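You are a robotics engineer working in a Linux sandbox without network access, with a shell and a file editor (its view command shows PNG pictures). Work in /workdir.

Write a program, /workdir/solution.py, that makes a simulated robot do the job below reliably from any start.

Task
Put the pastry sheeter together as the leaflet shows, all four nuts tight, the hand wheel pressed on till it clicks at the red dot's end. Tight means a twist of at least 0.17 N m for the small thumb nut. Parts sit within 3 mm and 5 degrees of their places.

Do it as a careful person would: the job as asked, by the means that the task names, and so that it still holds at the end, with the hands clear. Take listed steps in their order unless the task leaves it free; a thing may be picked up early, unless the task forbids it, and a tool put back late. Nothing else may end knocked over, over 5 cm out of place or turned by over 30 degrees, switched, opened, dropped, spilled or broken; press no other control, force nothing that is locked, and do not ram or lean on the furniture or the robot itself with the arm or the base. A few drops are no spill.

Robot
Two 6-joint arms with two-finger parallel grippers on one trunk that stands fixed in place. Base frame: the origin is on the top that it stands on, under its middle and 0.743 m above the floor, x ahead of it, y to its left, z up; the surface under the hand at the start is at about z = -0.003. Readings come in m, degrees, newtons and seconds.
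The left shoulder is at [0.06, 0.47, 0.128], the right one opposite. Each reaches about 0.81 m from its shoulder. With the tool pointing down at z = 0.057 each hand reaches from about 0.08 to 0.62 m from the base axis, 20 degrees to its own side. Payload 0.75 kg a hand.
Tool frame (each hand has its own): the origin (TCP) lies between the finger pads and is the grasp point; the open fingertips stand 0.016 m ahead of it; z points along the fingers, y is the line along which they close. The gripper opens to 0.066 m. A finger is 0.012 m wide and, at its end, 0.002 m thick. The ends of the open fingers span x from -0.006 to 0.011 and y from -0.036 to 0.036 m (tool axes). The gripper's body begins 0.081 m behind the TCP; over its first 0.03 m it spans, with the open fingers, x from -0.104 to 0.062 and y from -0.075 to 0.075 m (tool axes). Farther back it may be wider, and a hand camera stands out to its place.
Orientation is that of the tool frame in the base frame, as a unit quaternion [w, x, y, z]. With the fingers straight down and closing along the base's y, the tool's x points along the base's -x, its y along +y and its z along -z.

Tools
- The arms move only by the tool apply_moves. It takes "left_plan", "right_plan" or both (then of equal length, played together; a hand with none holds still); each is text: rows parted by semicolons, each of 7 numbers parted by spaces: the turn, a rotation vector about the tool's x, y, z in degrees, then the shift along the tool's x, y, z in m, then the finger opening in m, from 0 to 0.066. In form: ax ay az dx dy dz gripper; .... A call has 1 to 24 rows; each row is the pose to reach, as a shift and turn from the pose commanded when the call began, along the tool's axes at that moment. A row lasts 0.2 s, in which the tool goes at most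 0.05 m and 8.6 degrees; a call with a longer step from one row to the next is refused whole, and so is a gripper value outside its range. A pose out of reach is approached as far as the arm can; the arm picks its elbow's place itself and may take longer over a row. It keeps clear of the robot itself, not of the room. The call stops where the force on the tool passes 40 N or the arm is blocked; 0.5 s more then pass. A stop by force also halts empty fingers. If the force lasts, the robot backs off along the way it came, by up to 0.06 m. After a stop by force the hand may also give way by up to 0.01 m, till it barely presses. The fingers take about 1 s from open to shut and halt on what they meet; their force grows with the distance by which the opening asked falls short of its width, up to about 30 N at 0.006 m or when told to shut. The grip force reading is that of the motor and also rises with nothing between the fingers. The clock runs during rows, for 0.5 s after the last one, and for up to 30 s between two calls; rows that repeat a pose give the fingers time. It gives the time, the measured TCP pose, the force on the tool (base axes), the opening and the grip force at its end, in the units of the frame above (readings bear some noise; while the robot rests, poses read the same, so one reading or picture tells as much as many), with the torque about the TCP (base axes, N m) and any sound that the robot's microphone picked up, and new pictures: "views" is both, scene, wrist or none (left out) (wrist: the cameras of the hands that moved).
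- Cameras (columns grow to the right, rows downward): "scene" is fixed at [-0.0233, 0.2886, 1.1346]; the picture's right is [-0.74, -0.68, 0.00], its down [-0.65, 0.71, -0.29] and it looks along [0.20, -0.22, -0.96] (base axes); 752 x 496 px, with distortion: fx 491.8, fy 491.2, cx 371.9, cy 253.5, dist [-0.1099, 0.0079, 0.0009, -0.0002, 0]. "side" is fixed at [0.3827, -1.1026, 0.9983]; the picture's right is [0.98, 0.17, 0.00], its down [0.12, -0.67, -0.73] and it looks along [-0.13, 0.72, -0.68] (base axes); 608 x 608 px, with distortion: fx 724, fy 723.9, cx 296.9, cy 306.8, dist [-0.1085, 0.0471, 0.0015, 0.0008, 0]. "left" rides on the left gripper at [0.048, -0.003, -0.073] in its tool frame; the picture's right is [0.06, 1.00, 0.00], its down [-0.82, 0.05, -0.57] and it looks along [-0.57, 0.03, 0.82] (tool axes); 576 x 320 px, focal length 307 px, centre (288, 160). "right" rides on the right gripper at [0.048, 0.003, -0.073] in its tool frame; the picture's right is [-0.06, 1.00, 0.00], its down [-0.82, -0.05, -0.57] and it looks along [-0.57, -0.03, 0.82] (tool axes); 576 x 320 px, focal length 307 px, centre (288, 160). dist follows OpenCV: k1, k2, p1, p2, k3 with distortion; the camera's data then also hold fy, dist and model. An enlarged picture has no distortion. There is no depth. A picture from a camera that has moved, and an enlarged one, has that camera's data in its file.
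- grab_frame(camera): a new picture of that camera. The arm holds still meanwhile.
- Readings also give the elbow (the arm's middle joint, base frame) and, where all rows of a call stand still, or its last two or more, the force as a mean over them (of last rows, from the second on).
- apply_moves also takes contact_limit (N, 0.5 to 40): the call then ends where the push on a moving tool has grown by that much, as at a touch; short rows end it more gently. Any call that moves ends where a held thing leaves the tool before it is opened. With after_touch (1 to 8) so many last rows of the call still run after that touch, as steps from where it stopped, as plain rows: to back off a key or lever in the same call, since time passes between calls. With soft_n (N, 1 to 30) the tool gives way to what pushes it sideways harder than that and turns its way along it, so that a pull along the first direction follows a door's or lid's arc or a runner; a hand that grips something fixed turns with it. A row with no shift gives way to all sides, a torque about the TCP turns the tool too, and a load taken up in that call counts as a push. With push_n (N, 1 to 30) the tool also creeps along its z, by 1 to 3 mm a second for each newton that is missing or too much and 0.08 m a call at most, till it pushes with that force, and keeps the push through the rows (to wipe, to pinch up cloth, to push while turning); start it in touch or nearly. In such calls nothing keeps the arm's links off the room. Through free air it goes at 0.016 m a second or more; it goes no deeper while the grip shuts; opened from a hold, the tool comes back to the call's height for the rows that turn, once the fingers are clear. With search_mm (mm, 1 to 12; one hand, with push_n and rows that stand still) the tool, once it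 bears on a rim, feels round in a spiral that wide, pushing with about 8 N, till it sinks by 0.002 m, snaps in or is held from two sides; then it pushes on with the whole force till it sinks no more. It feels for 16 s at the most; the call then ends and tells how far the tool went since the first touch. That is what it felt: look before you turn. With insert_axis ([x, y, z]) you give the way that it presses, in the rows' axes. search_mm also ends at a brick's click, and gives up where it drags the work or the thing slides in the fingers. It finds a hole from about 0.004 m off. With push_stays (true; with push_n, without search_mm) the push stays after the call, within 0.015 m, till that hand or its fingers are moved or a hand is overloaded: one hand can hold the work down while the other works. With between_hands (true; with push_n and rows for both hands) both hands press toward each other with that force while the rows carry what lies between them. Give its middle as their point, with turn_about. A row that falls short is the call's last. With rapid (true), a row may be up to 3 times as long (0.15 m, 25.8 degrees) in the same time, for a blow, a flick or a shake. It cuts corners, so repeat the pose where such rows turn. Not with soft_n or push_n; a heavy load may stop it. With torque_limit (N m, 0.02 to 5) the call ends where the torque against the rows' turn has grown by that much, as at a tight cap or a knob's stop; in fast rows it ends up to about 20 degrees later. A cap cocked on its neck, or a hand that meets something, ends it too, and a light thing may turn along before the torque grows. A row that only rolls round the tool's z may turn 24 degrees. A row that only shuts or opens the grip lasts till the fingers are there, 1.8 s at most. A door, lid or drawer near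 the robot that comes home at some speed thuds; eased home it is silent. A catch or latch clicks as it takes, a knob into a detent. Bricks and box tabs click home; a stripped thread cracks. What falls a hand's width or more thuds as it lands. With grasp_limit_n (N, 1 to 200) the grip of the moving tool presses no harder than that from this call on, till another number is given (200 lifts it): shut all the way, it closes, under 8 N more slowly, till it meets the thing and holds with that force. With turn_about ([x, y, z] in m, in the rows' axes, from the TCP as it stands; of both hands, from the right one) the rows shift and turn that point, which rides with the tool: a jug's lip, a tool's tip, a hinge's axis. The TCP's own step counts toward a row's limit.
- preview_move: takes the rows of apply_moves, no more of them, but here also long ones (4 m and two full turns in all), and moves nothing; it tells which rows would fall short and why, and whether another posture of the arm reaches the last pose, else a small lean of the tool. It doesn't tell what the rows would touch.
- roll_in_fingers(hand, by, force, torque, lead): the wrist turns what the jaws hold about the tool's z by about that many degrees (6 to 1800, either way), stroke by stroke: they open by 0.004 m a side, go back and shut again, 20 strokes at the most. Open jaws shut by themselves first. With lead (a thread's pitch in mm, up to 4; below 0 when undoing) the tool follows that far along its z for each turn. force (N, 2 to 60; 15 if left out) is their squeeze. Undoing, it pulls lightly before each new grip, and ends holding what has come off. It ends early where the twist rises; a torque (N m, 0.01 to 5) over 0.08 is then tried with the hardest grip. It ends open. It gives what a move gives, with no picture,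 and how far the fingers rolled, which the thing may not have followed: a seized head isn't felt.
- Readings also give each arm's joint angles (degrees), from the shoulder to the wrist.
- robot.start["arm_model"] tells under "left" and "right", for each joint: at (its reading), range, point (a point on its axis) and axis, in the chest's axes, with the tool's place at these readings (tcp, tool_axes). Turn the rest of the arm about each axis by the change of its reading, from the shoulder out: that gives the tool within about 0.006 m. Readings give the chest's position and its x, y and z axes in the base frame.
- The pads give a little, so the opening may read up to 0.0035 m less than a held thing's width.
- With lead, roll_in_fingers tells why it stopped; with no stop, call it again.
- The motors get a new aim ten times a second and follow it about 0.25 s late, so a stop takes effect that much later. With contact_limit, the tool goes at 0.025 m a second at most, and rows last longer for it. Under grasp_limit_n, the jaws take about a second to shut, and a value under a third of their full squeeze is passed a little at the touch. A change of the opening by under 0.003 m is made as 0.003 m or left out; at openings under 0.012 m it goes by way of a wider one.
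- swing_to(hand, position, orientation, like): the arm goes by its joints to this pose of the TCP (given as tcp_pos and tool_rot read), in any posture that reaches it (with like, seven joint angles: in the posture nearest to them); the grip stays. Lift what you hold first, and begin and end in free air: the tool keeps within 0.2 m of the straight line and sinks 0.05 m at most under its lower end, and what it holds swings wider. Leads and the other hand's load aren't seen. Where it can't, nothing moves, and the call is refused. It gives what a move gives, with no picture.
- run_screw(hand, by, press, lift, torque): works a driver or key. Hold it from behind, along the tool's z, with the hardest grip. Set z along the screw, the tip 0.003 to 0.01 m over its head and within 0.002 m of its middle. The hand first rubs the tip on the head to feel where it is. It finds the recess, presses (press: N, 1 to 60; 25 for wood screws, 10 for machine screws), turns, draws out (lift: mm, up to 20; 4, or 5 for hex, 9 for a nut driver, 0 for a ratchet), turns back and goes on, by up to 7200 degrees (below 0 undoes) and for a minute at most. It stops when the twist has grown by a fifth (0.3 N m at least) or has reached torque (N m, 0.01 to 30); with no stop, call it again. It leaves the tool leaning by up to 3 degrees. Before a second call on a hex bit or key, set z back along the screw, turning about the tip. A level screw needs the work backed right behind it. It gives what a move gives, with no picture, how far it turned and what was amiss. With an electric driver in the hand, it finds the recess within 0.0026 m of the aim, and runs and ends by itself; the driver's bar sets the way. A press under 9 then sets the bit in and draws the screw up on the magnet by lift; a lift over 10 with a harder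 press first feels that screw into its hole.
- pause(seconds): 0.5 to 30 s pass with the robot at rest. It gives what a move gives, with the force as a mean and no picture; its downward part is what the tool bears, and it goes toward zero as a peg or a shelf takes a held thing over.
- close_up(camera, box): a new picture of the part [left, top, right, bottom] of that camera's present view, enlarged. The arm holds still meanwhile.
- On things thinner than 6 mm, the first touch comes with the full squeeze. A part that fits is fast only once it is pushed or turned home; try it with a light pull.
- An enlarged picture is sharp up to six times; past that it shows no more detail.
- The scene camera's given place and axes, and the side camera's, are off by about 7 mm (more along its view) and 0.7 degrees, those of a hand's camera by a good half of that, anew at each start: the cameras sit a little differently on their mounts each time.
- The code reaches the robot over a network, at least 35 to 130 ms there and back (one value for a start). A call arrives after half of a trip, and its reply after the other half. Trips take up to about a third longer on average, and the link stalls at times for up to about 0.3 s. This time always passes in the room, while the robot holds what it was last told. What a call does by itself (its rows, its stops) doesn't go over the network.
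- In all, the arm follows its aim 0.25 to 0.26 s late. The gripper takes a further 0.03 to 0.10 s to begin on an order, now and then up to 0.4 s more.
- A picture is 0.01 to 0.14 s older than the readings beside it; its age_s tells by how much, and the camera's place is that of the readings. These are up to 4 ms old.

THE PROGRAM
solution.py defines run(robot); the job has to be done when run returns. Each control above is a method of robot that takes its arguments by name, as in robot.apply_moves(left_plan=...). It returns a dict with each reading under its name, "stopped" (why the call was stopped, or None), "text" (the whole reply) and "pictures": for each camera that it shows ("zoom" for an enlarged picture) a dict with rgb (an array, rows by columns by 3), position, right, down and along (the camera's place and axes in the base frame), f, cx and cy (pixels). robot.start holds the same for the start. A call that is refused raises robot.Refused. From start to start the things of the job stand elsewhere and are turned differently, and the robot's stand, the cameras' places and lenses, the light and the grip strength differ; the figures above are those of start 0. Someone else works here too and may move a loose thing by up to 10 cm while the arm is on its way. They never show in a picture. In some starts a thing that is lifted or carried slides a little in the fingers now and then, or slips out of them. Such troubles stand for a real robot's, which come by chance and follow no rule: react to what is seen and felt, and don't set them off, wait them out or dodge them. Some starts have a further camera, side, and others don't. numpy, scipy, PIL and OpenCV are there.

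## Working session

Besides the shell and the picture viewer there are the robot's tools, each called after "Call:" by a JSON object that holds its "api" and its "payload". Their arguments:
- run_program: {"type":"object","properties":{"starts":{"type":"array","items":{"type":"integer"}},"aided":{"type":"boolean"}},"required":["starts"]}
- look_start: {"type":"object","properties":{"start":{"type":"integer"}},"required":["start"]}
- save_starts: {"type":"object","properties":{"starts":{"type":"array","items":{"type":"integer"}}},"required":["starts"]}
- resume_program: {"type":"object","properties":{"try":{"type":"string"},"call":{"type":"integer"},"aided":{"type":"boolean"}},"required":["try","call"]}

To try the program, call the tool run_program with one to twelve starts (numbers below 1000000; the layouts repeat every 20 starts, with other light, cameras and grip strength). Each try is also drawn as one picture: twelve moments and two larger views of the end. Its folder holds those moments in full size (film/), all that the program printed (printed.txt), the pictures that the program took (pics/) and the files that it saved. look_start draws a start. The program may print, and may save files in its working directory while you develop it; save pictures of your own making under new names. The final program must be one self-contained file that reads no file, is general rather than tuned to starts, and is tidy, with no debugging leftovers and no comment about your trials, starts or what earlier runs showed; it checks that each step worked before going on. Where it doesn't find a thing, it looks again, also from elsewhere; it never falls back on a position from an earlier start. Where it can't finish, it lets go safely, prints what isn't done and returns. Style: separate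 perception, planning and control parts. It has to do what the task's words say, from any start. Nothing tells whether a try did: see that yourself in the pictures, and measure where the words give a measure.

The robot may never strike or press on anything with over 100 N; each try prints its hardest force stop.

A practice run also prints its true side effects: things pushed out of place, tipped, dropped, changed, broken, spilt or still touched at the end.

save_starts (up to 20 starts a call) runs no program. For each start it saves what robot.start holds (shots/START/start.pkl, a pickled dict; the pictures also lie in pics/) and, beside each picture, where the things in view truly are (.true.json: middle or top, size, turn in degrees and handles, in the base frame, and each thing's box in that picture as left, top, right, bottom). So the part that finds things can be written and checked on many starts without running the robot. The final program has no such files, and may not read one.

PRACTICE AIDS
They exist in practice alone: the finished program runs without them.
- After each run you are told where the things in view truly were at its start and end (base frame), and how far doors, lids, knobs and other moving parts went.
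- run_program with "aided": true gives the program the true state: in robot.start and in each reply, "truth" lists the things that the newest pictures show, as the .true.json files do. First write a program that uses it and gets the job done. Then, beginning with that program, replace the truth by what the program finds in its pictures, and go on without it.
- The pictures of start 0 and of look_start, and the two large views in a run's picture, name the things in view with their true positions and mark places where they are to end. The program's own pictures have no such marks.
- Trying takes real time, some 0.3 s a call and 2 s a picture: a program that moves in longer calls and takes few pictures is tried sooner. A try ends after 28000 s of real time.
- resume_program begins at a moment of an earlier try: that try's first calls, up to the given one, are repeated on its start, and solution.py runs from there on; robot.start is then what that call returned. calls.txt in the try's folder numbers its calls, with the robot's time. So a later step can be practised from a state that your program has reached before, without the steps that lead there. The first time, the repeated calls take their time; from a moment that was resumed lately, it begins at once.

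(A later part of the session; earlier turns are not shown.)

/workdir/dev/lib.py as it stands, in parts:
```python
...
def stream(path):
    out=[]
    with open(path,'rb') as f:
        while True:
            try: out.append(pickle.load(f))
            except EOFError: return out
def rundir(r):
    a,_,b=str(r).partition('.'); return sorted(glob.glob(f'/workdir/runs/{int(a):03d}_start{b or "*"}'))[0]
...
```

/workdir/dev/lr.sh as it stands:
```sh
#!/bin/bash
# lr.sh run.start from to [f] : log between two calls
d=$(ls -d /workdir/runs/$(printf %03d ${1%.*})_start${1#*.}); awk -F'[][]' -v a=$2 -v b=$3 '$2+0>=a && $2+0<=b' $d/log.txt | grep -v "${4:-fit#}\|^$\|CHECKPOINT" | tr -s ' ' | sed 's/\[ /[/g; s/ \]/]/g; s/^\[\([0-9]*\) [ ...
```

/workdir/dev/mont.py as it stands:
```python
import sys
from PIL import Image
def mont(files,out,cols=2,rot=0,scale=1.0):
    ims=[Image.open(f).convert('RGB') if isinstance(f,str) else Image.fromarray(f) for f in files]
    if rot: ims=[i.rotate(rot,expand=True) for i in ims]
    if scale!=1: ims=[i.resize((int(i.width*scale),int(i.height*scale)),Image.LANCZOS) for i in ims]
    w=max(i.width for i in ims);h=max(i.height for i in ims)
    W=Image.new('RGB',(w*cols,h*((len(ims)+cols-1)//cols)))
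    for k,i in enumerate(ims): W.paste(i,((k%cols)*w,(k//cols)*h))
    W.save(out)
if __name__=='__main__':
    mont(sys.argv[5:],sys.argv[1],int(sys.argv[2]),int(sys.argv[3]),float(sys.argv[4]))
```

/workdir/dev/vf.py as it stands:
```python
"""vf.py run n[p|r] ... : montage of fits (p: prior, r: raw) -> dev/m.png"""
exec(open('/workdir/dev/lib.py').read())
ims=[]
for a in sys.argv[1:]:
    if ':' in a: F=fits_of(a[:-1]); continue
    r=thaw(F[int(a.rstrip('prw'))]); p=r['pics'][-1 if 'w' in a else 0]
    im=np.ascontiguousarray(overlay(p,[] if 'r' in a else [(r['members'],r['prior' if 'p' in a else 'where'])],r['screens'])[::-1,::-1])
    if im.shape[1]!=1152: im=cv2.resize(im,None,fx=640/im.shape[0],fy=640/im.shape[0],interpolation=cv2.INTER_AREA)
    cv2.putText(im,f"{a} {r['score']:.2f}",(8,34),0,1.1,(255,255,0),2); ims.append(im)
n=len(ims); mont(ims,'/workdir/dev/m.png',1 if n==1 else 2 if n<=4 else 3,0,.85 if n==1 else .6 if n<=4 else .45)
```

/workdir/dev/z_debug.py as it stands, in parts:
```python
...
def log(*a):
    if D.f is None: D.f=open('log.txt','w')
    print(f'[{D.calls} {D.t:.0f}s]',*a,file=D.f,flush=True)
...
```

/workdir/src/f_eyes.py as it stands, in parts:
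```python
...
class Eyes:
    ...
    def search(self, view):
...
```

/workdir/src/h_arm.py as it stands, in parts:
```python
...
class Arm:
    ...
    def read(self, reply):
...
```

```bash
cd /workdir && grep -n "moves.pkl" -B4 -A3 dev/z_debug.py | cut -c1-240; sed -n 1,76p src/c_qarm.py
```

```text
118-_follow,_learn=Arm.follow,Lag.learn
119-def follow(s,path,touching=False,**o):
120-    a=s.joints; D.lag=None; r=_follow(s,path,touching,**o)
121-    if D.lag:
122:        with open('moves.pkl','ab') as f: pickle.dump((D.calls,s.hand,a,path[-1],s.joints,len(path),s.force,*D.lag),f)
123-    return r
124-def learn(s,t,se,l): D.lag=(t,se,l,s.expected(t,se)); _learn(s,t,se,l)
125-Arm.follow,Lag.learn=follow,learn
# =============================================================================
# The arms' kinematics; joint angles are in degrees
# =============================================================================

SHOULDER = {"left": np.array([0.06, 0.47, 0.128]), "right": np.array([0.06, -0.47, 0.128])}
MIRROR = {"left": -1, "right": 1}
LINKS = np.array([(0, 0, 0), (0, 0, 0), (0.05955, 0, 0.3), (0, 0, 0.2), (0, 0, 0.1), (0, 0, 0.1998)])
UPPER_ARM, FOREARM, WRIST_TO_TOOL = np.linalg.norm(LINKS[2]), 0.3, LINKS[5, 2]
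LOWEST = np.array([-175, -104, 2, -175, -105, -175])
HIGHEST = np.array([175, 70, 178, 175, 126, 175])
MASSES = [(0, (0, 0, 0)), (0.8, (0.02, 0, 0.2)), (0.32, (0, 0, 0.1)), (0.41, (0, 0, 0.05)),
          (0.12, (0, 0, 0.05)), (0.8, (0.01, 0, -0.1))]
SOFTNESS = np.array([0.7, 0.2, 0.25, 0.8, 1.2, 3])      # degrees for each N m
FINGERTIP = np.array([2.3, 0, 16]) * MM
GAZE = np.array([-0.55, 0, 0.835])      # of a hand's camera
FINGER_CORNERS = FINGERTIP + np.outer(SIDES, 5 * MM * EX)


def link_poses(hand, joints):
    poses, T = [], shift(SHOULDER[hand])
    for index, (link, angle) in enumerate(zip(LINKS, joints)):
        c, s = math.cos(angle * DEG), math.sin(angle * DEG)
        if index in (0, 3, 5):
            s *= MIRROR[hand]
            T = T @ pose(((c, -s, 0), (s, c, 0), (0, 0, 1)), link)
        else:
            T = T @ pose(((c, 0, s), (0, 1, 0), (-s, 0, c)), link)
        poses.append(T)
    return poses


def forward(hand, joints):
    return link_poses(hand, joints)[-1]


def wrist_of(hand, tool):
    """Where the wrist lies from the shoulder."""
    return tool[..., :3, 3] - WRIST_TO_TOOL * tool[..., :3, 2] - SHOULDER[hand]


def joints_for(hand, tool):
    """The angles for a tool pose, or for many, with the elbow up; out of reach the arm is straight."""
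    x, y, z = wrist_of(hand, tool).T
    far = np.sqrt(x * x + y * y + z * z)
    waist, lean = np.arctan2(y, x), np.arctan2(np.hypot(x, y), z)
    upper, fore = (np.arccos(np.clip((a * a + far * far - b * b) / (2 * a * far), -1, 1))
                   for a, b in ((UPPER_ARM, FOREARM), (FOREARM, UPPER_ARM)))
    shoulder, slope = lean - upper - math.atan2(LINKS[2, 0], LINKS[2, 2]), lean + fore
    cw, sw, cs, ss = np.cos(waist), np.sin(waist), np.cos(slope), np.sin(slope)
    ahead, left, up = tool.T[:3, :3].swapaxes(0, 1)
    out, side = cw * ahead + sw * left, cw * left - sw * ahead
    under, along, mirror = cs * out - ss * up, ss * out + cs * up, MIRROR[hand]
    return np.array([mirror * waist, shoulder, slope - shoulder, mirror * np.arctan2(side[2], under[2]),
                     np.arccos(np.clip(along[2], -1, 1)), mirror * np.arctan2(along[1], -along[0])]).T / DEG


def joint_axes(hand, poses):
    return np.array([MIRROR[hand] * T[:3, 2] if index in (0, 3, 5) else T[:3, 1]
                     for index, T in enumerate(poses)])


def gravity_torques(hand, joints):
    poses = link_poses(hand, joints)
    masses = np.array([mass for mass, _ in MASSES])
    centres = np.array([moved(T, centre) for T, (_, centre) in zip(poses, MASSES)])
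    levers = [masses[index:] @ (centres[index:] - T[:3, 3]) for index, T in enumerate(poses)]
    return (np.cross(levers, -9.81 * EZ) * joint_axes(hand, poses)).sum(1)


def yielding(hand, joints, force):
    """By how much the joints must be over-commanded for the tool to push with this force."""
    poses = link_poses(hand, joints)
    levers = poses[-1][:3, 3] - [T[:3, 3] for T in poses]
    return SOFTNESS * (np.cross(levers, force) * joint_axes(hand, poses)).sum(1)
```

```bash
cd /workdir && dev/lr.sh 58.69 969 1055 xxx | grep "fit#" | awk '{k=$1" "$3; l[k]=$0; if(!(k in o)){o[k]=++n; ks[n]=k}} END{for(i=1;i<=n;i++) print l[ks[i]]}' | awk '$1==969||$1==973||$1==976||$1>=989' | cut -c1-100; awk '$1>=1033 && $1<=1056 {printf "%s:%s ", $1, substr($4,1,5)}' runs/058_start69/calls.txt
```

```text
969 fit#1045 nut s=.59/.37 n=84 st=.4 [-.3 -.14 -0 -.32 -.54 .34]
973 fit#1053 nut s=.40/.30 n=86 st=.5 [-.29 -.09 -.01 -.03 .63 .21]
976 fit#1061 nut s=.56/.36 n=92 st=3.3 [-.21 .5 -.04 -.9 -1.78 2.99]
989 fit#1085 nut s=.56/.39 n=87 st=.6 [-.07 .46 .04 .27 -.16 .65]
991 fit#1086 frame s=.59/.66 n=375 st=1.1 [.21 .01 -.02 .66 1.2 .2]
992 fit#1091 nut s=.55/.29 n=85 st=.2 [-.32 -.11 -.01 -.07 -.35 .4]
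995 fit#1092 nut s=.51/.42 n=53 st=.7 [.31 -.04 0 .1 -.35 -.02]
997 fit#1093 frame s=.57/.67 n=521 st=2.0 [.08 .01 -.04 1.41 2.18 -.32]
1002 fit#1094 frame s=.51/.56 n=502 st=.8 [.08 0 .14 -.39 -.48 .36]
1008 fit#1095 nut s=.58/.46 n=112 st=.7 [.2 -.01 -0 .45 .63 .12]
1010 fit#1096 frame s=.53/.61 n=488 st=1.1 [-.06 -.07 -.06 -.19 -1.14 .04]
1016 fit#1097 nut s=.56/.48 n=111 st=1.3 [.25 .01 0 .59 .07 .11]
1018 fit#1098 frame s=.52/.60 n=498 st=1.1 [.06 .01 -.06 -.85 -.66 .08]
1023 fit#1099 frame s=.53/.56 n=485 st=.8 [.03 -.08 -.15 .86 .66 -.17]
1028 fit#1100 frame s=.49/.51 n=525 st=1.1 [.06 .03 .12 .34 .98 -.07]
1034 fit#1101 nut s=.58/.46 n=111 st=1.4 [.21 .07 0 .8 .61 .17]
1036 fit#1102 frame s=.52/.58 n=491 st=2.5 [-.13 .06 -.04 -1.87 -2.6 .18]
1041 fit#1103 frame s=.49/.56 n=531 st=.3 [.04 -.02 -.01 .21 .33 .1]
1046 fit#1104 frame s=.50/.47 n=511 st=.7 [-.02 -.02 -0 .35 .69 -.16]
1051 fit#1105 frame s=.52/.58 n=512 st=.4 [.05 .03 .02 .03 -.19 -.01]
1033:apply 1034:close 1035:apply 1036:grab_ 1037:apply 1038:apply 1039:apply 1040:apply 1041:grab_ 1042:apply 1043:apply 1044:apply 1045:apply 1046:grab_ 1047:apply 1048:apply 1049:apply 1050:apply 1051:grab_ 1052:apply 1053:apply 1054:apply 1055:apply 1056:apply 
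```

```bash
cd /workdir && python3 dev/vf.py 58.69: 1053 1061 1091 1095 1101 1094 1099 1103 1105
```

```text
(no output)
```

View /workdir/dev/m.png

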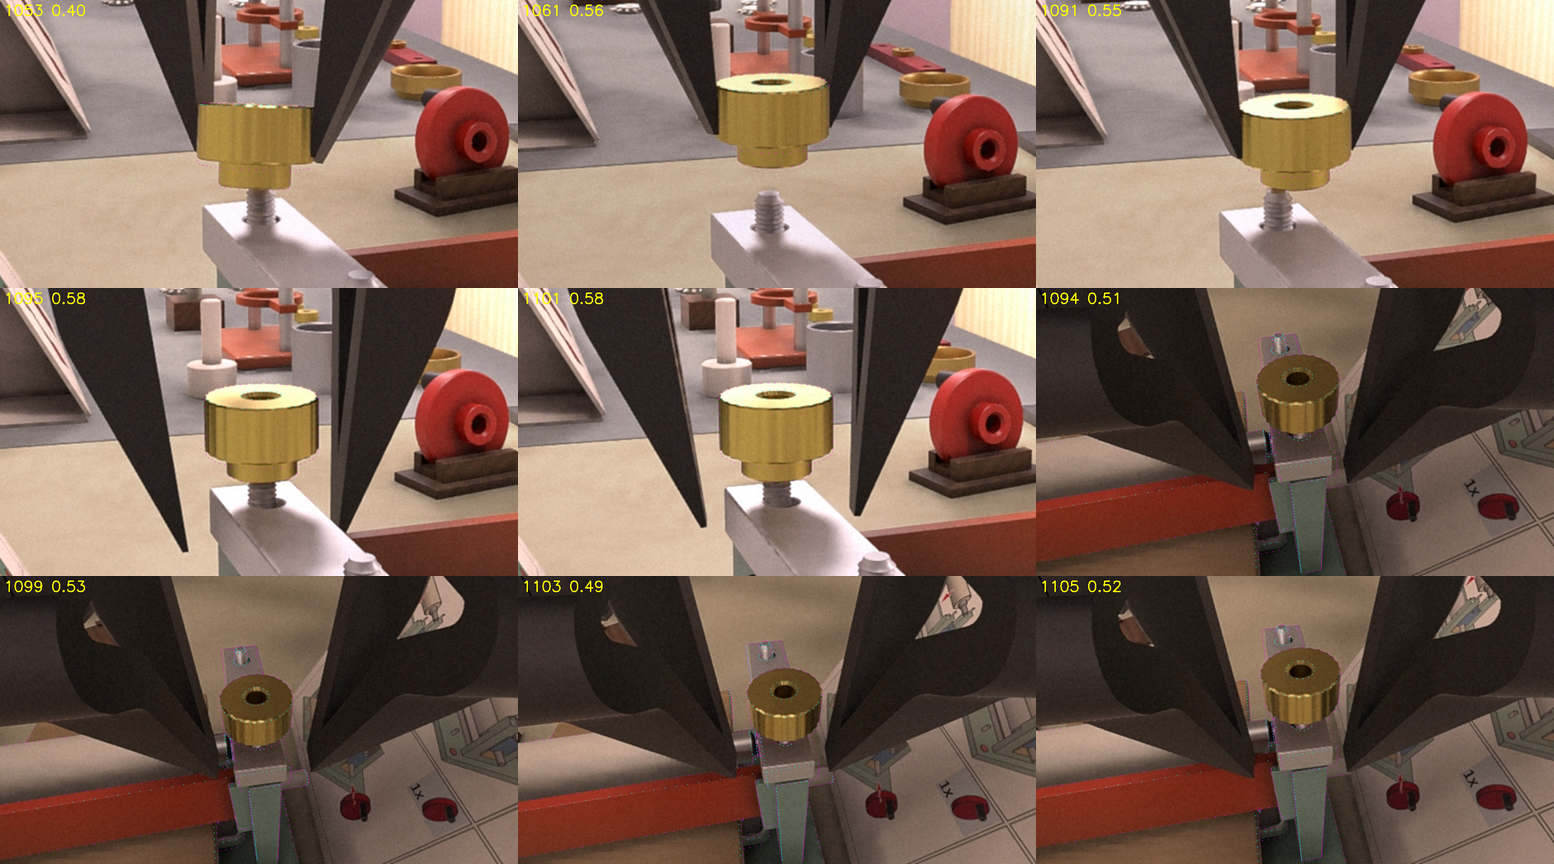

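```bash
cd /workdir && cat > dev/t52.py <<'E'
exec(open('/workdir/dev/lib.py').read())
for m in stream(rundir(sys.argv[1])+'/moves.pkl'):
    if int(sys.argv[2])<=m[0]<=int(sys.argv[3]): print(m[0],m[1][0],'want',m[3].round(1),'miss',(m[4]-m[3]).round(1),'lag',m[-1].round(1)[1:3])
E
python3 dev/t52.py 58.69 958 1030 | awk 'NR<10||NR%3==0'; echo; dev/lr.sh 58.91 1325 1500 | grep -v "fit#\|NO$" | sed 's/ T\[.*//' | cut -c1-150 | head -48
```

```text
958 r want [ 42.8  39.4  43.7  17.8  82.3 -49.9] miss [-0.   0.1 -0.2  0.1  0.2  0.2] lag [-1.5  0.1]
961 r want [ 42.9  39.1  47.4  17.8  79.1 -50.9] miss [ 0.1 -0.3  0.4 -0.  -0.1  0.2] lag [-2.3  0.2]
964 r want [ 42.9  38.8  48.   17.8  78.7 -51. ] miss [ 0.   0.1  1.   0.  -0.9 -0.4] lag [-1.4  0.1]
967 r want [ 42.9  38.5  48.4  17.7  78.4 -50.9] miss [-0.  -0.1  0.   0.1  0.2  0.1] lag [-2.2 -1.2]
977 r want [ 46.1  57.1  11.2   8.2 105.2 -43.7] miss [ 0.1 -4.3  8.4 -0.1 -4.2 -0.6] lag [-0.6 -1.1]
980 r want [ 46.2  56.9  11.2   7.5 104.8 -43.8] miss [-0.1 -1.4  3.4 -0.1 -1.3 -0.3] lag [-0.2 -1.6]
983 r want [ 46.3  56.9  11.2   7.3 105.  -43.8] miss [ 0.1 -5.3 11.3 -0.4 -5.6 -0.5] lag [-1.6 -1.4]
996 r want [ 46.3  57.5  11.2   7.1 104.7 -43.9] miss [-0.1 -1.6  5.3 -0.1 -2.3 -0.3] lag [ 0.4 -1.9]
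998 r want [ 46.3  57.6  11.2   7.2 104.6 -43.9] miss [-0.1 -1.7  4.9  0.1 -1.7 -0.2] lag [ 1.  -2.5]
1004 r want [ 46.3  57.6  11.2   7.3 104.6 -44. ] miss [ 0.  -2.   8.6 -0.  -2.6 -0.7] lag [ 1.9 -3.2]
1012 r want [ 46.3  57.5  11.2   7.2 104.6 -44. ] miss [-0.  -2.3  9.  -0.1 -3.9 -0.3] lag [ 3.7 -5.1]
1020 r want [ 46.2  55.   16.3   7.2 102.1 -44.3] miss [-0.1 -1.6  5.1  0.1 -1.8 -0.2] lag [ 5.4 -6.9]
1029 r want [ 46.2  57.5  11.2   7.3 104.5 -43.9] miss [-0.2 -2.6  9.8 -0.3 -3.6 -0.5] lag [ 6.4 -8. ]

1328 PICKED wheel w=9.9/11.4 off [.4 .1 .4 .1 -.2 .4]
1328 PLAN seat: wheel right lean 10 drop 3 span 0 at [.12 0 .04] .1s
1335 WATCH from [49 -230 114]
1340 z=70 err [-.3 0 .1 -.1 -1.2 .6] F [-1 -3 0] slip [-.3 2.2 -3.1] 
1343 z=51 err [.3 -0 -.2 -.4 .2 .9] F [-1 2 2] slip [-.3 2.3 -3.3] 
1346 z=43 err [.3 -.1 -.1 -.7 -0 -.8] F [1 1 2] slip [-.3 2.2 -3.5] 
1349 z=43 err [0 .1 -.4 .1 .4 -.5] F [1 4 -1] slip [-.4 2.3 -3.5] 
1354 PRESSED right 1N clicks 0 F [-1 0 -1]
1359 z=43 err [.1 0 .1 .9 .2 .2] F [0 -2 -2] slip [-.3 2.4 -3.5] 
1368 > apply_moves stopped in row 2 (right hand): the arm was blocked; the commanded pose is now the measured one [38 11 0 116 52 58 -120] [78 32 0 77
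1370 PRESSED right 0N clicks 0 F [-0 0 3]
1375 z=43 err [.3 .1 .1 1.3 1.1 -.7] F [-1 -7 1] slip [-.3 2.6 -3.6] 
1385 > apply_moves stopped in row 3 (right hand): the arm was blocked; the commanded pose is now the measured one [38 11 0 116 52 58 -120] [78 32 0 76
1387 PRESSED right 1N clicks 0 F [-0 1 2]
1392 z=43 err [.4 -0 -.1 1.1 .4 -.4] F [-2 -4 4] slip [-1.4 3.1 -4.3] 
1402 > apply_moves stopped in row 3 (right hand): the arm was blocked; the commanded pose is now the measured one [38 11 0 116 52 58 -120] [77 33 0 76
1404 PRESSED right -1N clicks 0 F [1 0 3]
1407 SETBACK the wheel does not go into its place
1414 PLAN seat: wheel right lean 17 drop 3 span 0 at [.12 0 .04] .2s
1421 WATCH from [26 -295 136]
1426 z=70 err [.1 0 .2 -.4 .6 1.2] F [-1 -6 -1] slip [-1.7 2.5 -3.1] 
1429 z=51 err [.2 -.1 -.2 .2 .8 -.9] F [0 0 1] slip [-1.6 2.6 -3.2] 
1432 z=43 err [.4 -0 -0 -.5 .5 -.4] F [0 0 1] slip [-1.7 2.6 -3.1] 
1436 PRESSED right 0N clicks 0 F [-1 -1 -1]
1441 z=43 err [-0 -.2 .2 1.2 .8 -.4] F [-2 -6 -1] slip [-.4 2.5 -3.1] 
1450 > apply_moves stopped in row 2 (right hand): the arm was blocked; the commanded pose is now the measured one [27 8 0 115 48 67 -124] [78 46 0 54 
1452 PRESSED right 0N clicks 0 F [0 2 2]
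1457 z=43 err [.2 .3 .3 1.3 .7 -1.3] F [-2 -7 0] slip [-1 2.8 -3] 
1460 z=43 err [.2 .1 .1 1.2 .4 -.7] F [0 -2 0] slip [-1.2 2.9 -3] 
1469 > apply_moves stopped in row 3 (right hand): the arm was blocked; the commanded pose is now the measured one [27 8 0 115 48 67 -124] [78 46 0 53 
1471 PRESSED right 1N clicks 0 F [-1 3 4]
1476 z=43 err [.5 .1 .3 1.3 1.1 -1.3] F [0 0 -2] slip [-1.6 3.2 -2.9] 
1479 z=43 err [-.1 .1 .3 1.3 .2 .1] F [-2 -4 -4] slip [-1.7 3.3 -2.8] 
1488 > apply_moves stopped in row 3 (right hand): the arm was blocked; the commanded pose is now the measured one [27 8 0 115 48 67 -124] [78 46 0 53 
1490 PRESSED right 1N clicks 0 F [-0 3 4]
1493 SETBACK the wheel does not go into its place
1500 PLAN seat: wheel right lean 18 drop 3 span 0 at [.12 0 .04] .2s
```

```bash
cd /workdir && awk -F'[][ ]+' '$2>=1360 && $2<=1404' runs/058_start91/log.txt | grep "    F \|heard" | sed 's/ [0-9]*s\]//; s/  */ /g' | cut -c1-70 | awk 'NR<=11 || NR>=24'; grep -c "heard" runs/058_start91/log.txt; cat > dev/t53.py <<'E'
import glob,re,numpy as np
for d in sorted(glob.glob('/workdir/runs/05[1-9]_*')+glob.glob('/workdir/runs/06*')):
    try: L=open(d+'/log.txt').read().split('\n')
    except: continue
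    i=[k for k,l in enumerate(L) if 'PLAN seat: wheel' in l]
    if not i: continue
    out=[];cur=[];fl=''
    for l in L[i[0]:]:
        if m:=re.search(r'\]\s+F \[(.*?)\] (\d+)',l): cur.append((np.linalg.norm(np.array(m[1].split(),float)),int(m[2])))
        if 'blocked' in l: fl+='B'
        if 'snap' in l: fl+='*%d'%len(cur)
        if 'PRESSED' in l:
            if cur and (len(cur)>5 or fl): out.append('%d/%d%s'%(max(c[0] for c in cur),max(c[1] for c in cur),fl))
            cur=[];fl=''
    print(d[-10:].replace('_start','.'),L[i[0]].split('wheel')[1].split()[0][0],' '.join(out[:5]),end=' | ')
E
python3 dev/t53.py
```

```text
0
51.36 r  | 51.37 r  | 51.38 l  | 51.39 r  | 51.41 r  | 51.42 r  | 51.43 r  | 51.45 r  | 52.43 r 16/64B 19/68B*6 | 53.43 r 18/69B 19/67B*7 | 54.46 l  | 54.47 r  | 54.49 l  | 54.50 r  | 54.53 l  | 54.55 l  | 54.60 l  | 55.56 r  | 55.58 l  | 55.59 r  | 55.68 r  | 55.69 l  | 55.71 r  | 55.73 l  | 55.74 r  | 56.57 r  | 56.61 r  | 56.62 r  | 56.63 r  | 56.64 l  | 56.65 r  | 56.66 r  | 56.67 r  | 56.70 r  | 56.75 l  | 57.72 r  | 57.76 r  | 57.77 r  | 57.78 l  | 57.79 r  | 57.80 l  | 57.88 r  | 57.89 l  | 57.92 r  | 58.37 r  | 58.41 r  | 58.44 l  | 58.45 r  | 58.49 l  | 58.50 r  | 58.68 r  | 58.83 r  | 58.91 r  | 
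```

```bash
cd /workdir && cat > dev/t53.py <<'E'
import glob,re,sys,numpy as np
for d in sorted(sum((glob.glob(f'/workdir/runs/{int(a):03d}_*') for a in sys.argv[1:]),[])):
    try: L=open(d+'/log.txt').read().split('\n')
    except: continue
    i=[k for k,l in enumerate(L) if 'PLAN seat: wheel' in l]
    if not i: continue
    out=[];fl=''
    for l in L[i[0]:]:
        if 'PLAN seat' in l: out.append('/')
        if 'blocked' in l: fl+='B'
        if 'snap' in l: fl+='*'
        if 'PRESSED' in l: out.append(fl or '-'); fl=''
    print(d.split('/')[-1][1:].replace('_start','.')+L[i[0]].split('wheel')[1].split()[0][0],','.join(out).replace(',/,','/')[2:],end=' | ')
E
python3 dev/t53.py 54 55 56 57 58; echo; grep -n "D.depth" dev/z_debug.py | cut -c1-160 | tail -3; grep "CHECKPOINT" runs/058_start91/log.txt | tail -1; grep -h "PICKED wheel" runs/05[5-8]*/log.txt | grep -o "w=[0-9./]*" | tr '\n' ' ' | cut -c1-300; dev/lr.sh 58.91 1390 1392 xxx | grep "fit#" | cut -c1-60
```

```text
54.46l -,* | 54.47r -,* | 54.49l  | 54.50r -,* | 54.53l -,B,B,B/-,B,B,B/-,B,B,B/-,B,B,B/-,B,B,B/-,B,B,B/-,B,B,B/-,B,B,B/-,B,B,B/-,B,B,B | 54.55l -,* | 54.60l -,* | 55.56r -,-,* | 55.58l -,-,-,* | 55.59r -,* | 55.68r -,* | 55.69l -,B* | 55.71r -,B,B,B/-,B,B,B* | 55.73l -,-,* | 55.74r -,B* | 56.57r -,* | 56.61r -,-,-,* | 56.62r -,-,* | 56.63r -,B,B* | 56.64l -,* | 56.65r -,-,* | 56.66r -,B* | 56.67r -,* | 56.70r -,* | 56.75l -,* | 57.72r -,-,* | 57.76r -,* | 57.77r -,* | 57.78l -,* | 57.79r -,* | 57.80l -,* | 57.88r -,* | 57.89l -,-,B* | 57.92r -,* | 58.37r -,* | 58.41r -,* | 58.44l -,* | 58.45r -,* | 58.49l -,-,* | 58.50r -,* | 58.68r -,* | 58.83r -,B,B,B/-,B,B* | 58.91r -,B,B,B/-,B,B,B/-,B,B,B/-,B,B,B | 
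20:            if D.depth: log('    F',np.round(r[D.depth.hand+'_ft_force']),round(np.linalg.norm(D.depth.aim[:3,3]-r[D.depth.hand+'_tcp_pos'])/MM),np.round(r[D
81:    D.depth=s if BLOB else 0
83:    finally: D.depth=0
[1314 2189s] CHECKPOINT 1314 18 nut MB 408
w=10.3/11.9 w=10.8/11.2 w=10.4/11.9 w=9.8/11.4 w=11.0/12.5 w=11.8/12.4 w=11.5/13.1 w=12.3/12.4 w=11.8/13.1 w=10.1/11.4 w=11.5/13.0 w=12.0/12.3 w=10.1/11.7 w=10.5/12.0 w=10.4/12.2 w=9.8/11.2 w=11.8/13.0 w=10.9/11.3 w=10.6/12.0 w=10.1/11.2 w=10.3/11.0 w=10.5/12.1 w=11.8/13.1 w=10.7/12.2 w=11.3/11.5 w=
1391 fit#1090 frame s=.45/.50 n=148 st=.6 [.13 -.02 -0 .46 .
1392 fit#1091 wheel s=.60/.74 n=122 st=3.7 [.23 -.16 .08 2.5
1392 fit#1092 wheel s=.75/.87 n=69 st=3.8 [.17 .24 -.17 -2.8
1392 fit#1093 wheel s=.75/.87 n=68 st=2.0 [.63 .4 -.05 -2.94
1392 fit#1094 wheel s=.61/.75 n=121 st=5.0 [.58 -.29 .5 4.52
1392 fit#1095 wheel s=.60/.73 n=122 st=3.4 [.59 -.03 .45 2.3
```

```bash
cd /workdir && ls && wc -l src/* && cat src/h_arm.py
```

```text
__pycache__
dev
pics
runs
shots
solution.py
src
start0
   129 src/a_geom.py
   190 src/b_solids.py
   163 src/c_parts.py
    96 src/c_qarm.py
   252 src/c_rkit.py
   302 src/d_track.py
   192 src/e_find.py
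   102 src/f_calib.py
   377 src/f_eyes.py
   510 src/g_plan.py
   203 src/h_arm.py
   383 src/i_hand.py
   311 src/k_job.py
  3210 total
# =============================================================================
# Control
# =============================================================================

LEASH = 0.07    # the robot drops a command that lies much farther than this from its tool


class Setback(Exception):
    """A step did not work; it may be worth another go."""


class Knock(Setback):
    """An arm has met something on its way."""


class Askew(Setback):
    """A part does not sit in the fingers as it was thought to."""


class Lag:
    """Learns by how much each joint must be over-commanded against weight and friction."""

    def __init__(self):
        self.factors = np.array([(0, 0, 0.24, 0), (0, -0.14, 0.1, 0.08), (0, -0.16, 0.25, 0.08),
                                 (0, -0.8, 0.2, 0), (0, -0.5, 0.15, 0), (0, 0, 0.42, 0)])
        self.covariance = np.tile(np.diag([0.15, 0.02, 0.06, 0.012]) ** 2, (6, 1, 1))

    @staticmethod
    def terms(torques, senses):
        return np.c_[np.ones(6), torques, senses, senses * np.abs(torques)]

    def expected(self, torques, senses):
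        return (self.terms(torques, senses) * self.factors).sum(1)

    def forget(self, degrees):
        self.covariance[:, 0, 0] += degrees ** 2

    def learn(self, torques, senses, lags):
        misses = np.clip(lags - self.expected(torques, senses), -1, 1) * (senses != 0)
        for joint in np.flatnonzero(misses):
            terms = self.terms(torques, senses)[joint]
            gain = self.covariance[joint] @ terms
            variance = terms @ gain + 0.15 ** 2
            self.factors[joint] += gain * misses[joint] / variance
            self.covariance[joint] -= np.outer(gain, gain) / variance


class Arm:
    """One arm: where its tool truly is, and moves that get it where it is wanted."""

    def __init__(self, robot, hand):
        self.robot, self.hand = robot, hand
        self.offsets, self.flex = np.zeros(6), np.zeros(6)
        self.lag = Lag()
        self.held = self.grip = self.hold = None    # the thing in the fingers; hold is its pose in the tool
        self.clicks = 0
        self.read(robot.start)
        self.aim, self.aim_known, self.opening = self.told, False, WIDEST
        self.mount = inverse(self.told) @ Picture(robot.start["pictures"][hand]).told

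    def read(self, reply):
        w, x, y, z = reply[f"{self.hand}_tool_rot"]
        self.told = pose(Rotation.from_quat([x, y, z, w]).as_matrix(), reply[f"{self.hand}_tcp_pos"])
        self.readings = joints_for(self.hand, self.told)
        self.torques = gravity_torques(self.hand, self.readings)
        self.width = reply[f"{self.hand}_gripper_width"]
        self.force = np.array(reply[f"{self.hand}_ft_force"])
        self.clicks += len(re.findall(r"heard:.*(click|snap)", reply["text"]))
        return reply

    @property
    def joints(self):
        return self.readings + self.offsets + self.flex * self.torques

    @property
    def tool(self):
        return forward(self.hand, self.joints)

    @property
    def load(self):
        return self.held and (self.held.shape, self.hold)

    def bodies(self, tool=None, berth=0.02):
        """The arm as an obstacle for the other one."""
        tool = self.tool if tool is None else tool
        return [(hand_at(self.width), tool, berth), (arm_shape(self.hand, joints_for(self.hand, tool)), SAME, berth)]

    def swing(self, aim):
        x, y, z, w = Rotation.from_matrix(aim[:3, :3]).as_quat().tolist()
        like = np.insert(joints_for(self.hand, aim), 2, 0).tolist()
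        try:
            reply = self.robot.swing_to(hand=self.hand, position=aim[:3, 3].tolist(), orientation=[w, x, y, z], like=like)
        except self.robot.Refused:
            return
        self.aim, self.aim_known = (self.told, False) if self.read(reply)["stopped"] else (aim, True)

    def send(self, aims, **options):
        """Commands these poses as rows; gives why the arm stopped early, if it did."""
        rows, last = [], self.aim
        for aim in aims:
            count = int(max(np.divide(gap(last, aim), (0.048, 8.3)))) + 1
            rows += [between(last, aim, (index + 1) / count) for index in range(count)]
            last = aim
        for first in range(0, len(rows), 24):
            batch = rows[first:first + 24]
            steps = [to_step(inverse(self.aim) @ aim) / (DEG, DEG, DEG, 1, 1, 1) for aim in batch]
            plan = "; ".join(" ".join(f"{value:.6f}" for value in (*step, self.opening)) for step in steps)
            reply = self.read(self.robot.apply_moves(**{f"{self.hand}_plan": plan}, **options))
            stopped = reply["stopped"] or ("out of reach" if "out of reach" in reply["text"] else None)
            self.aim = batch[-1]
            if gap(self.aim, self.told)[0] > 0.8 * LEASH and np.linalg.norm(self.force) < 8:
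                stopped = stopped or "the command was dropped"
            if stopped:
                self.lose_aim()
            self.check_load()
            if stopped:
                return stopped
        return None

    def check_load(self):
        if self.held and self.width < max(self.grip.width - 6 * MM, 0.3 * MM):
            kind, self.held = self.held.kind, None
            raise Setback(f"the {kind} has slipped out of the fingers")

    def lose_aim(self):
        self.aim = forward(self.hand, self.readings + self.lag.expected(self.torques, np.zeros(6)))
        self.aim_known = False
        self.lag.forget(0.5)

    def follow(self, path, touching=False, **options):
        """Goes through true joint angles, one set a row."""
        start, aims = self.joints, []
        for before, joints in zip([start] + path, path):
            senses = np.sign(joints - before) * (np.abs(joints - before) * len(path) > 0.06)
            torques = gravity_torques(self.hand, joints)
            aimed = joints - self.offsets - self.flex * torques + self.lag.expected(torques, senses)
            aims.append(forward(self.hand, np.clip(aimed, LOWEST + 0.5, HIGHEST - 0.5)))
        stopped = self.send(aims + aims[-1:], **options)
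        self.lag.forget(min(0.015 + 0.002 * np.abs(path[-1] - start).max(), 0.08))
        if not (stopped or touching):
            self.lag.learn(torques, senses, aimed - self.readings)
        return stopped

    def move(self, *tools, pace=0.015, **options):
        """Takes the tool along straight lines through these poses."""
        path, last = [], self.tool
        for tool in tools:
            count = int(max(np.divide(gap(last, tool), (pace, 7)))) + 1
            path += [between(last, tool, (index + 1) / count) for index in range(count)]
            last = tool
        return self.follow([joints_for(self.hand, T) for T in path], **options)

    def settle(self, tool, tolerance=1.0 * MM, tries=4):
        """Moves till the readings say that the tool is there."""
        for _ in range(tries):
            far, degrees = gap(self.tool, tool)
            if far < tolerance and degrees < 1:
                return
            self.move(tool)

    def press(self, direction, force, farthest):
        """Presses on in a direction ever harder, till there is a click, this force or this much way; then eases off.

        What lies beyond the leash is given in one push."""
        start, excess = self.tool, yielding(self.hand, self.joints, force)
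        lasting = min(1, LEASH / gap(start, forward(self.hand, self.joints + excess))[0])
        rise = 2.5 / np.linalg.norm(force)
        for share in [*np.arange(rise, lasting, rise), 1]:
            gone = (self.tool - start)[:3, 3] @ direction
            if self.clicks or gone > farthest or np.linalg.norm(self.force) > 34:
                break
            if self.follow([joints_for(self.hand, shift((gone + MM) * direction) @ start) + share * excess], True):
                break
        self.send([self.aim])
        self.follow([self.joints], True)

    def travel(self, room, goal):
        """Goes to a pose round everything that stands in the way."""
        if not self.aim_known:
            self.swing(self.aim)
        for effort in ((30, 12 * MM), (120, 6 * MM), (200, 1 * MM)):
            postures = route(room, self.hand, self.tool, goal, max(self.width, self.opening), self.load, *effort)
            if postures is not None:
                break
        else:
            raise Setback("there is no free way for the arm")
        path = [self.joints]
        for joints in postures:
            path += joint_steps(self.hand, path[-1], joints, 0.025 if self.held else 0.035)
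            path.insert(-1, 0.3 * path[-2] + 0.7 * joints)
        if self.follow(path[1:]):
            raise Knock("the arm was stopped on its way")

    def set_fingers(self, opening):
        self.opening = opening
        self.send([self.aim] * 2)
        self.lag.forget(0.08)

    def let_go(self, by):
        self.set_fingers(wider(self.width, by + 2 * MM))
        self.held = None
```

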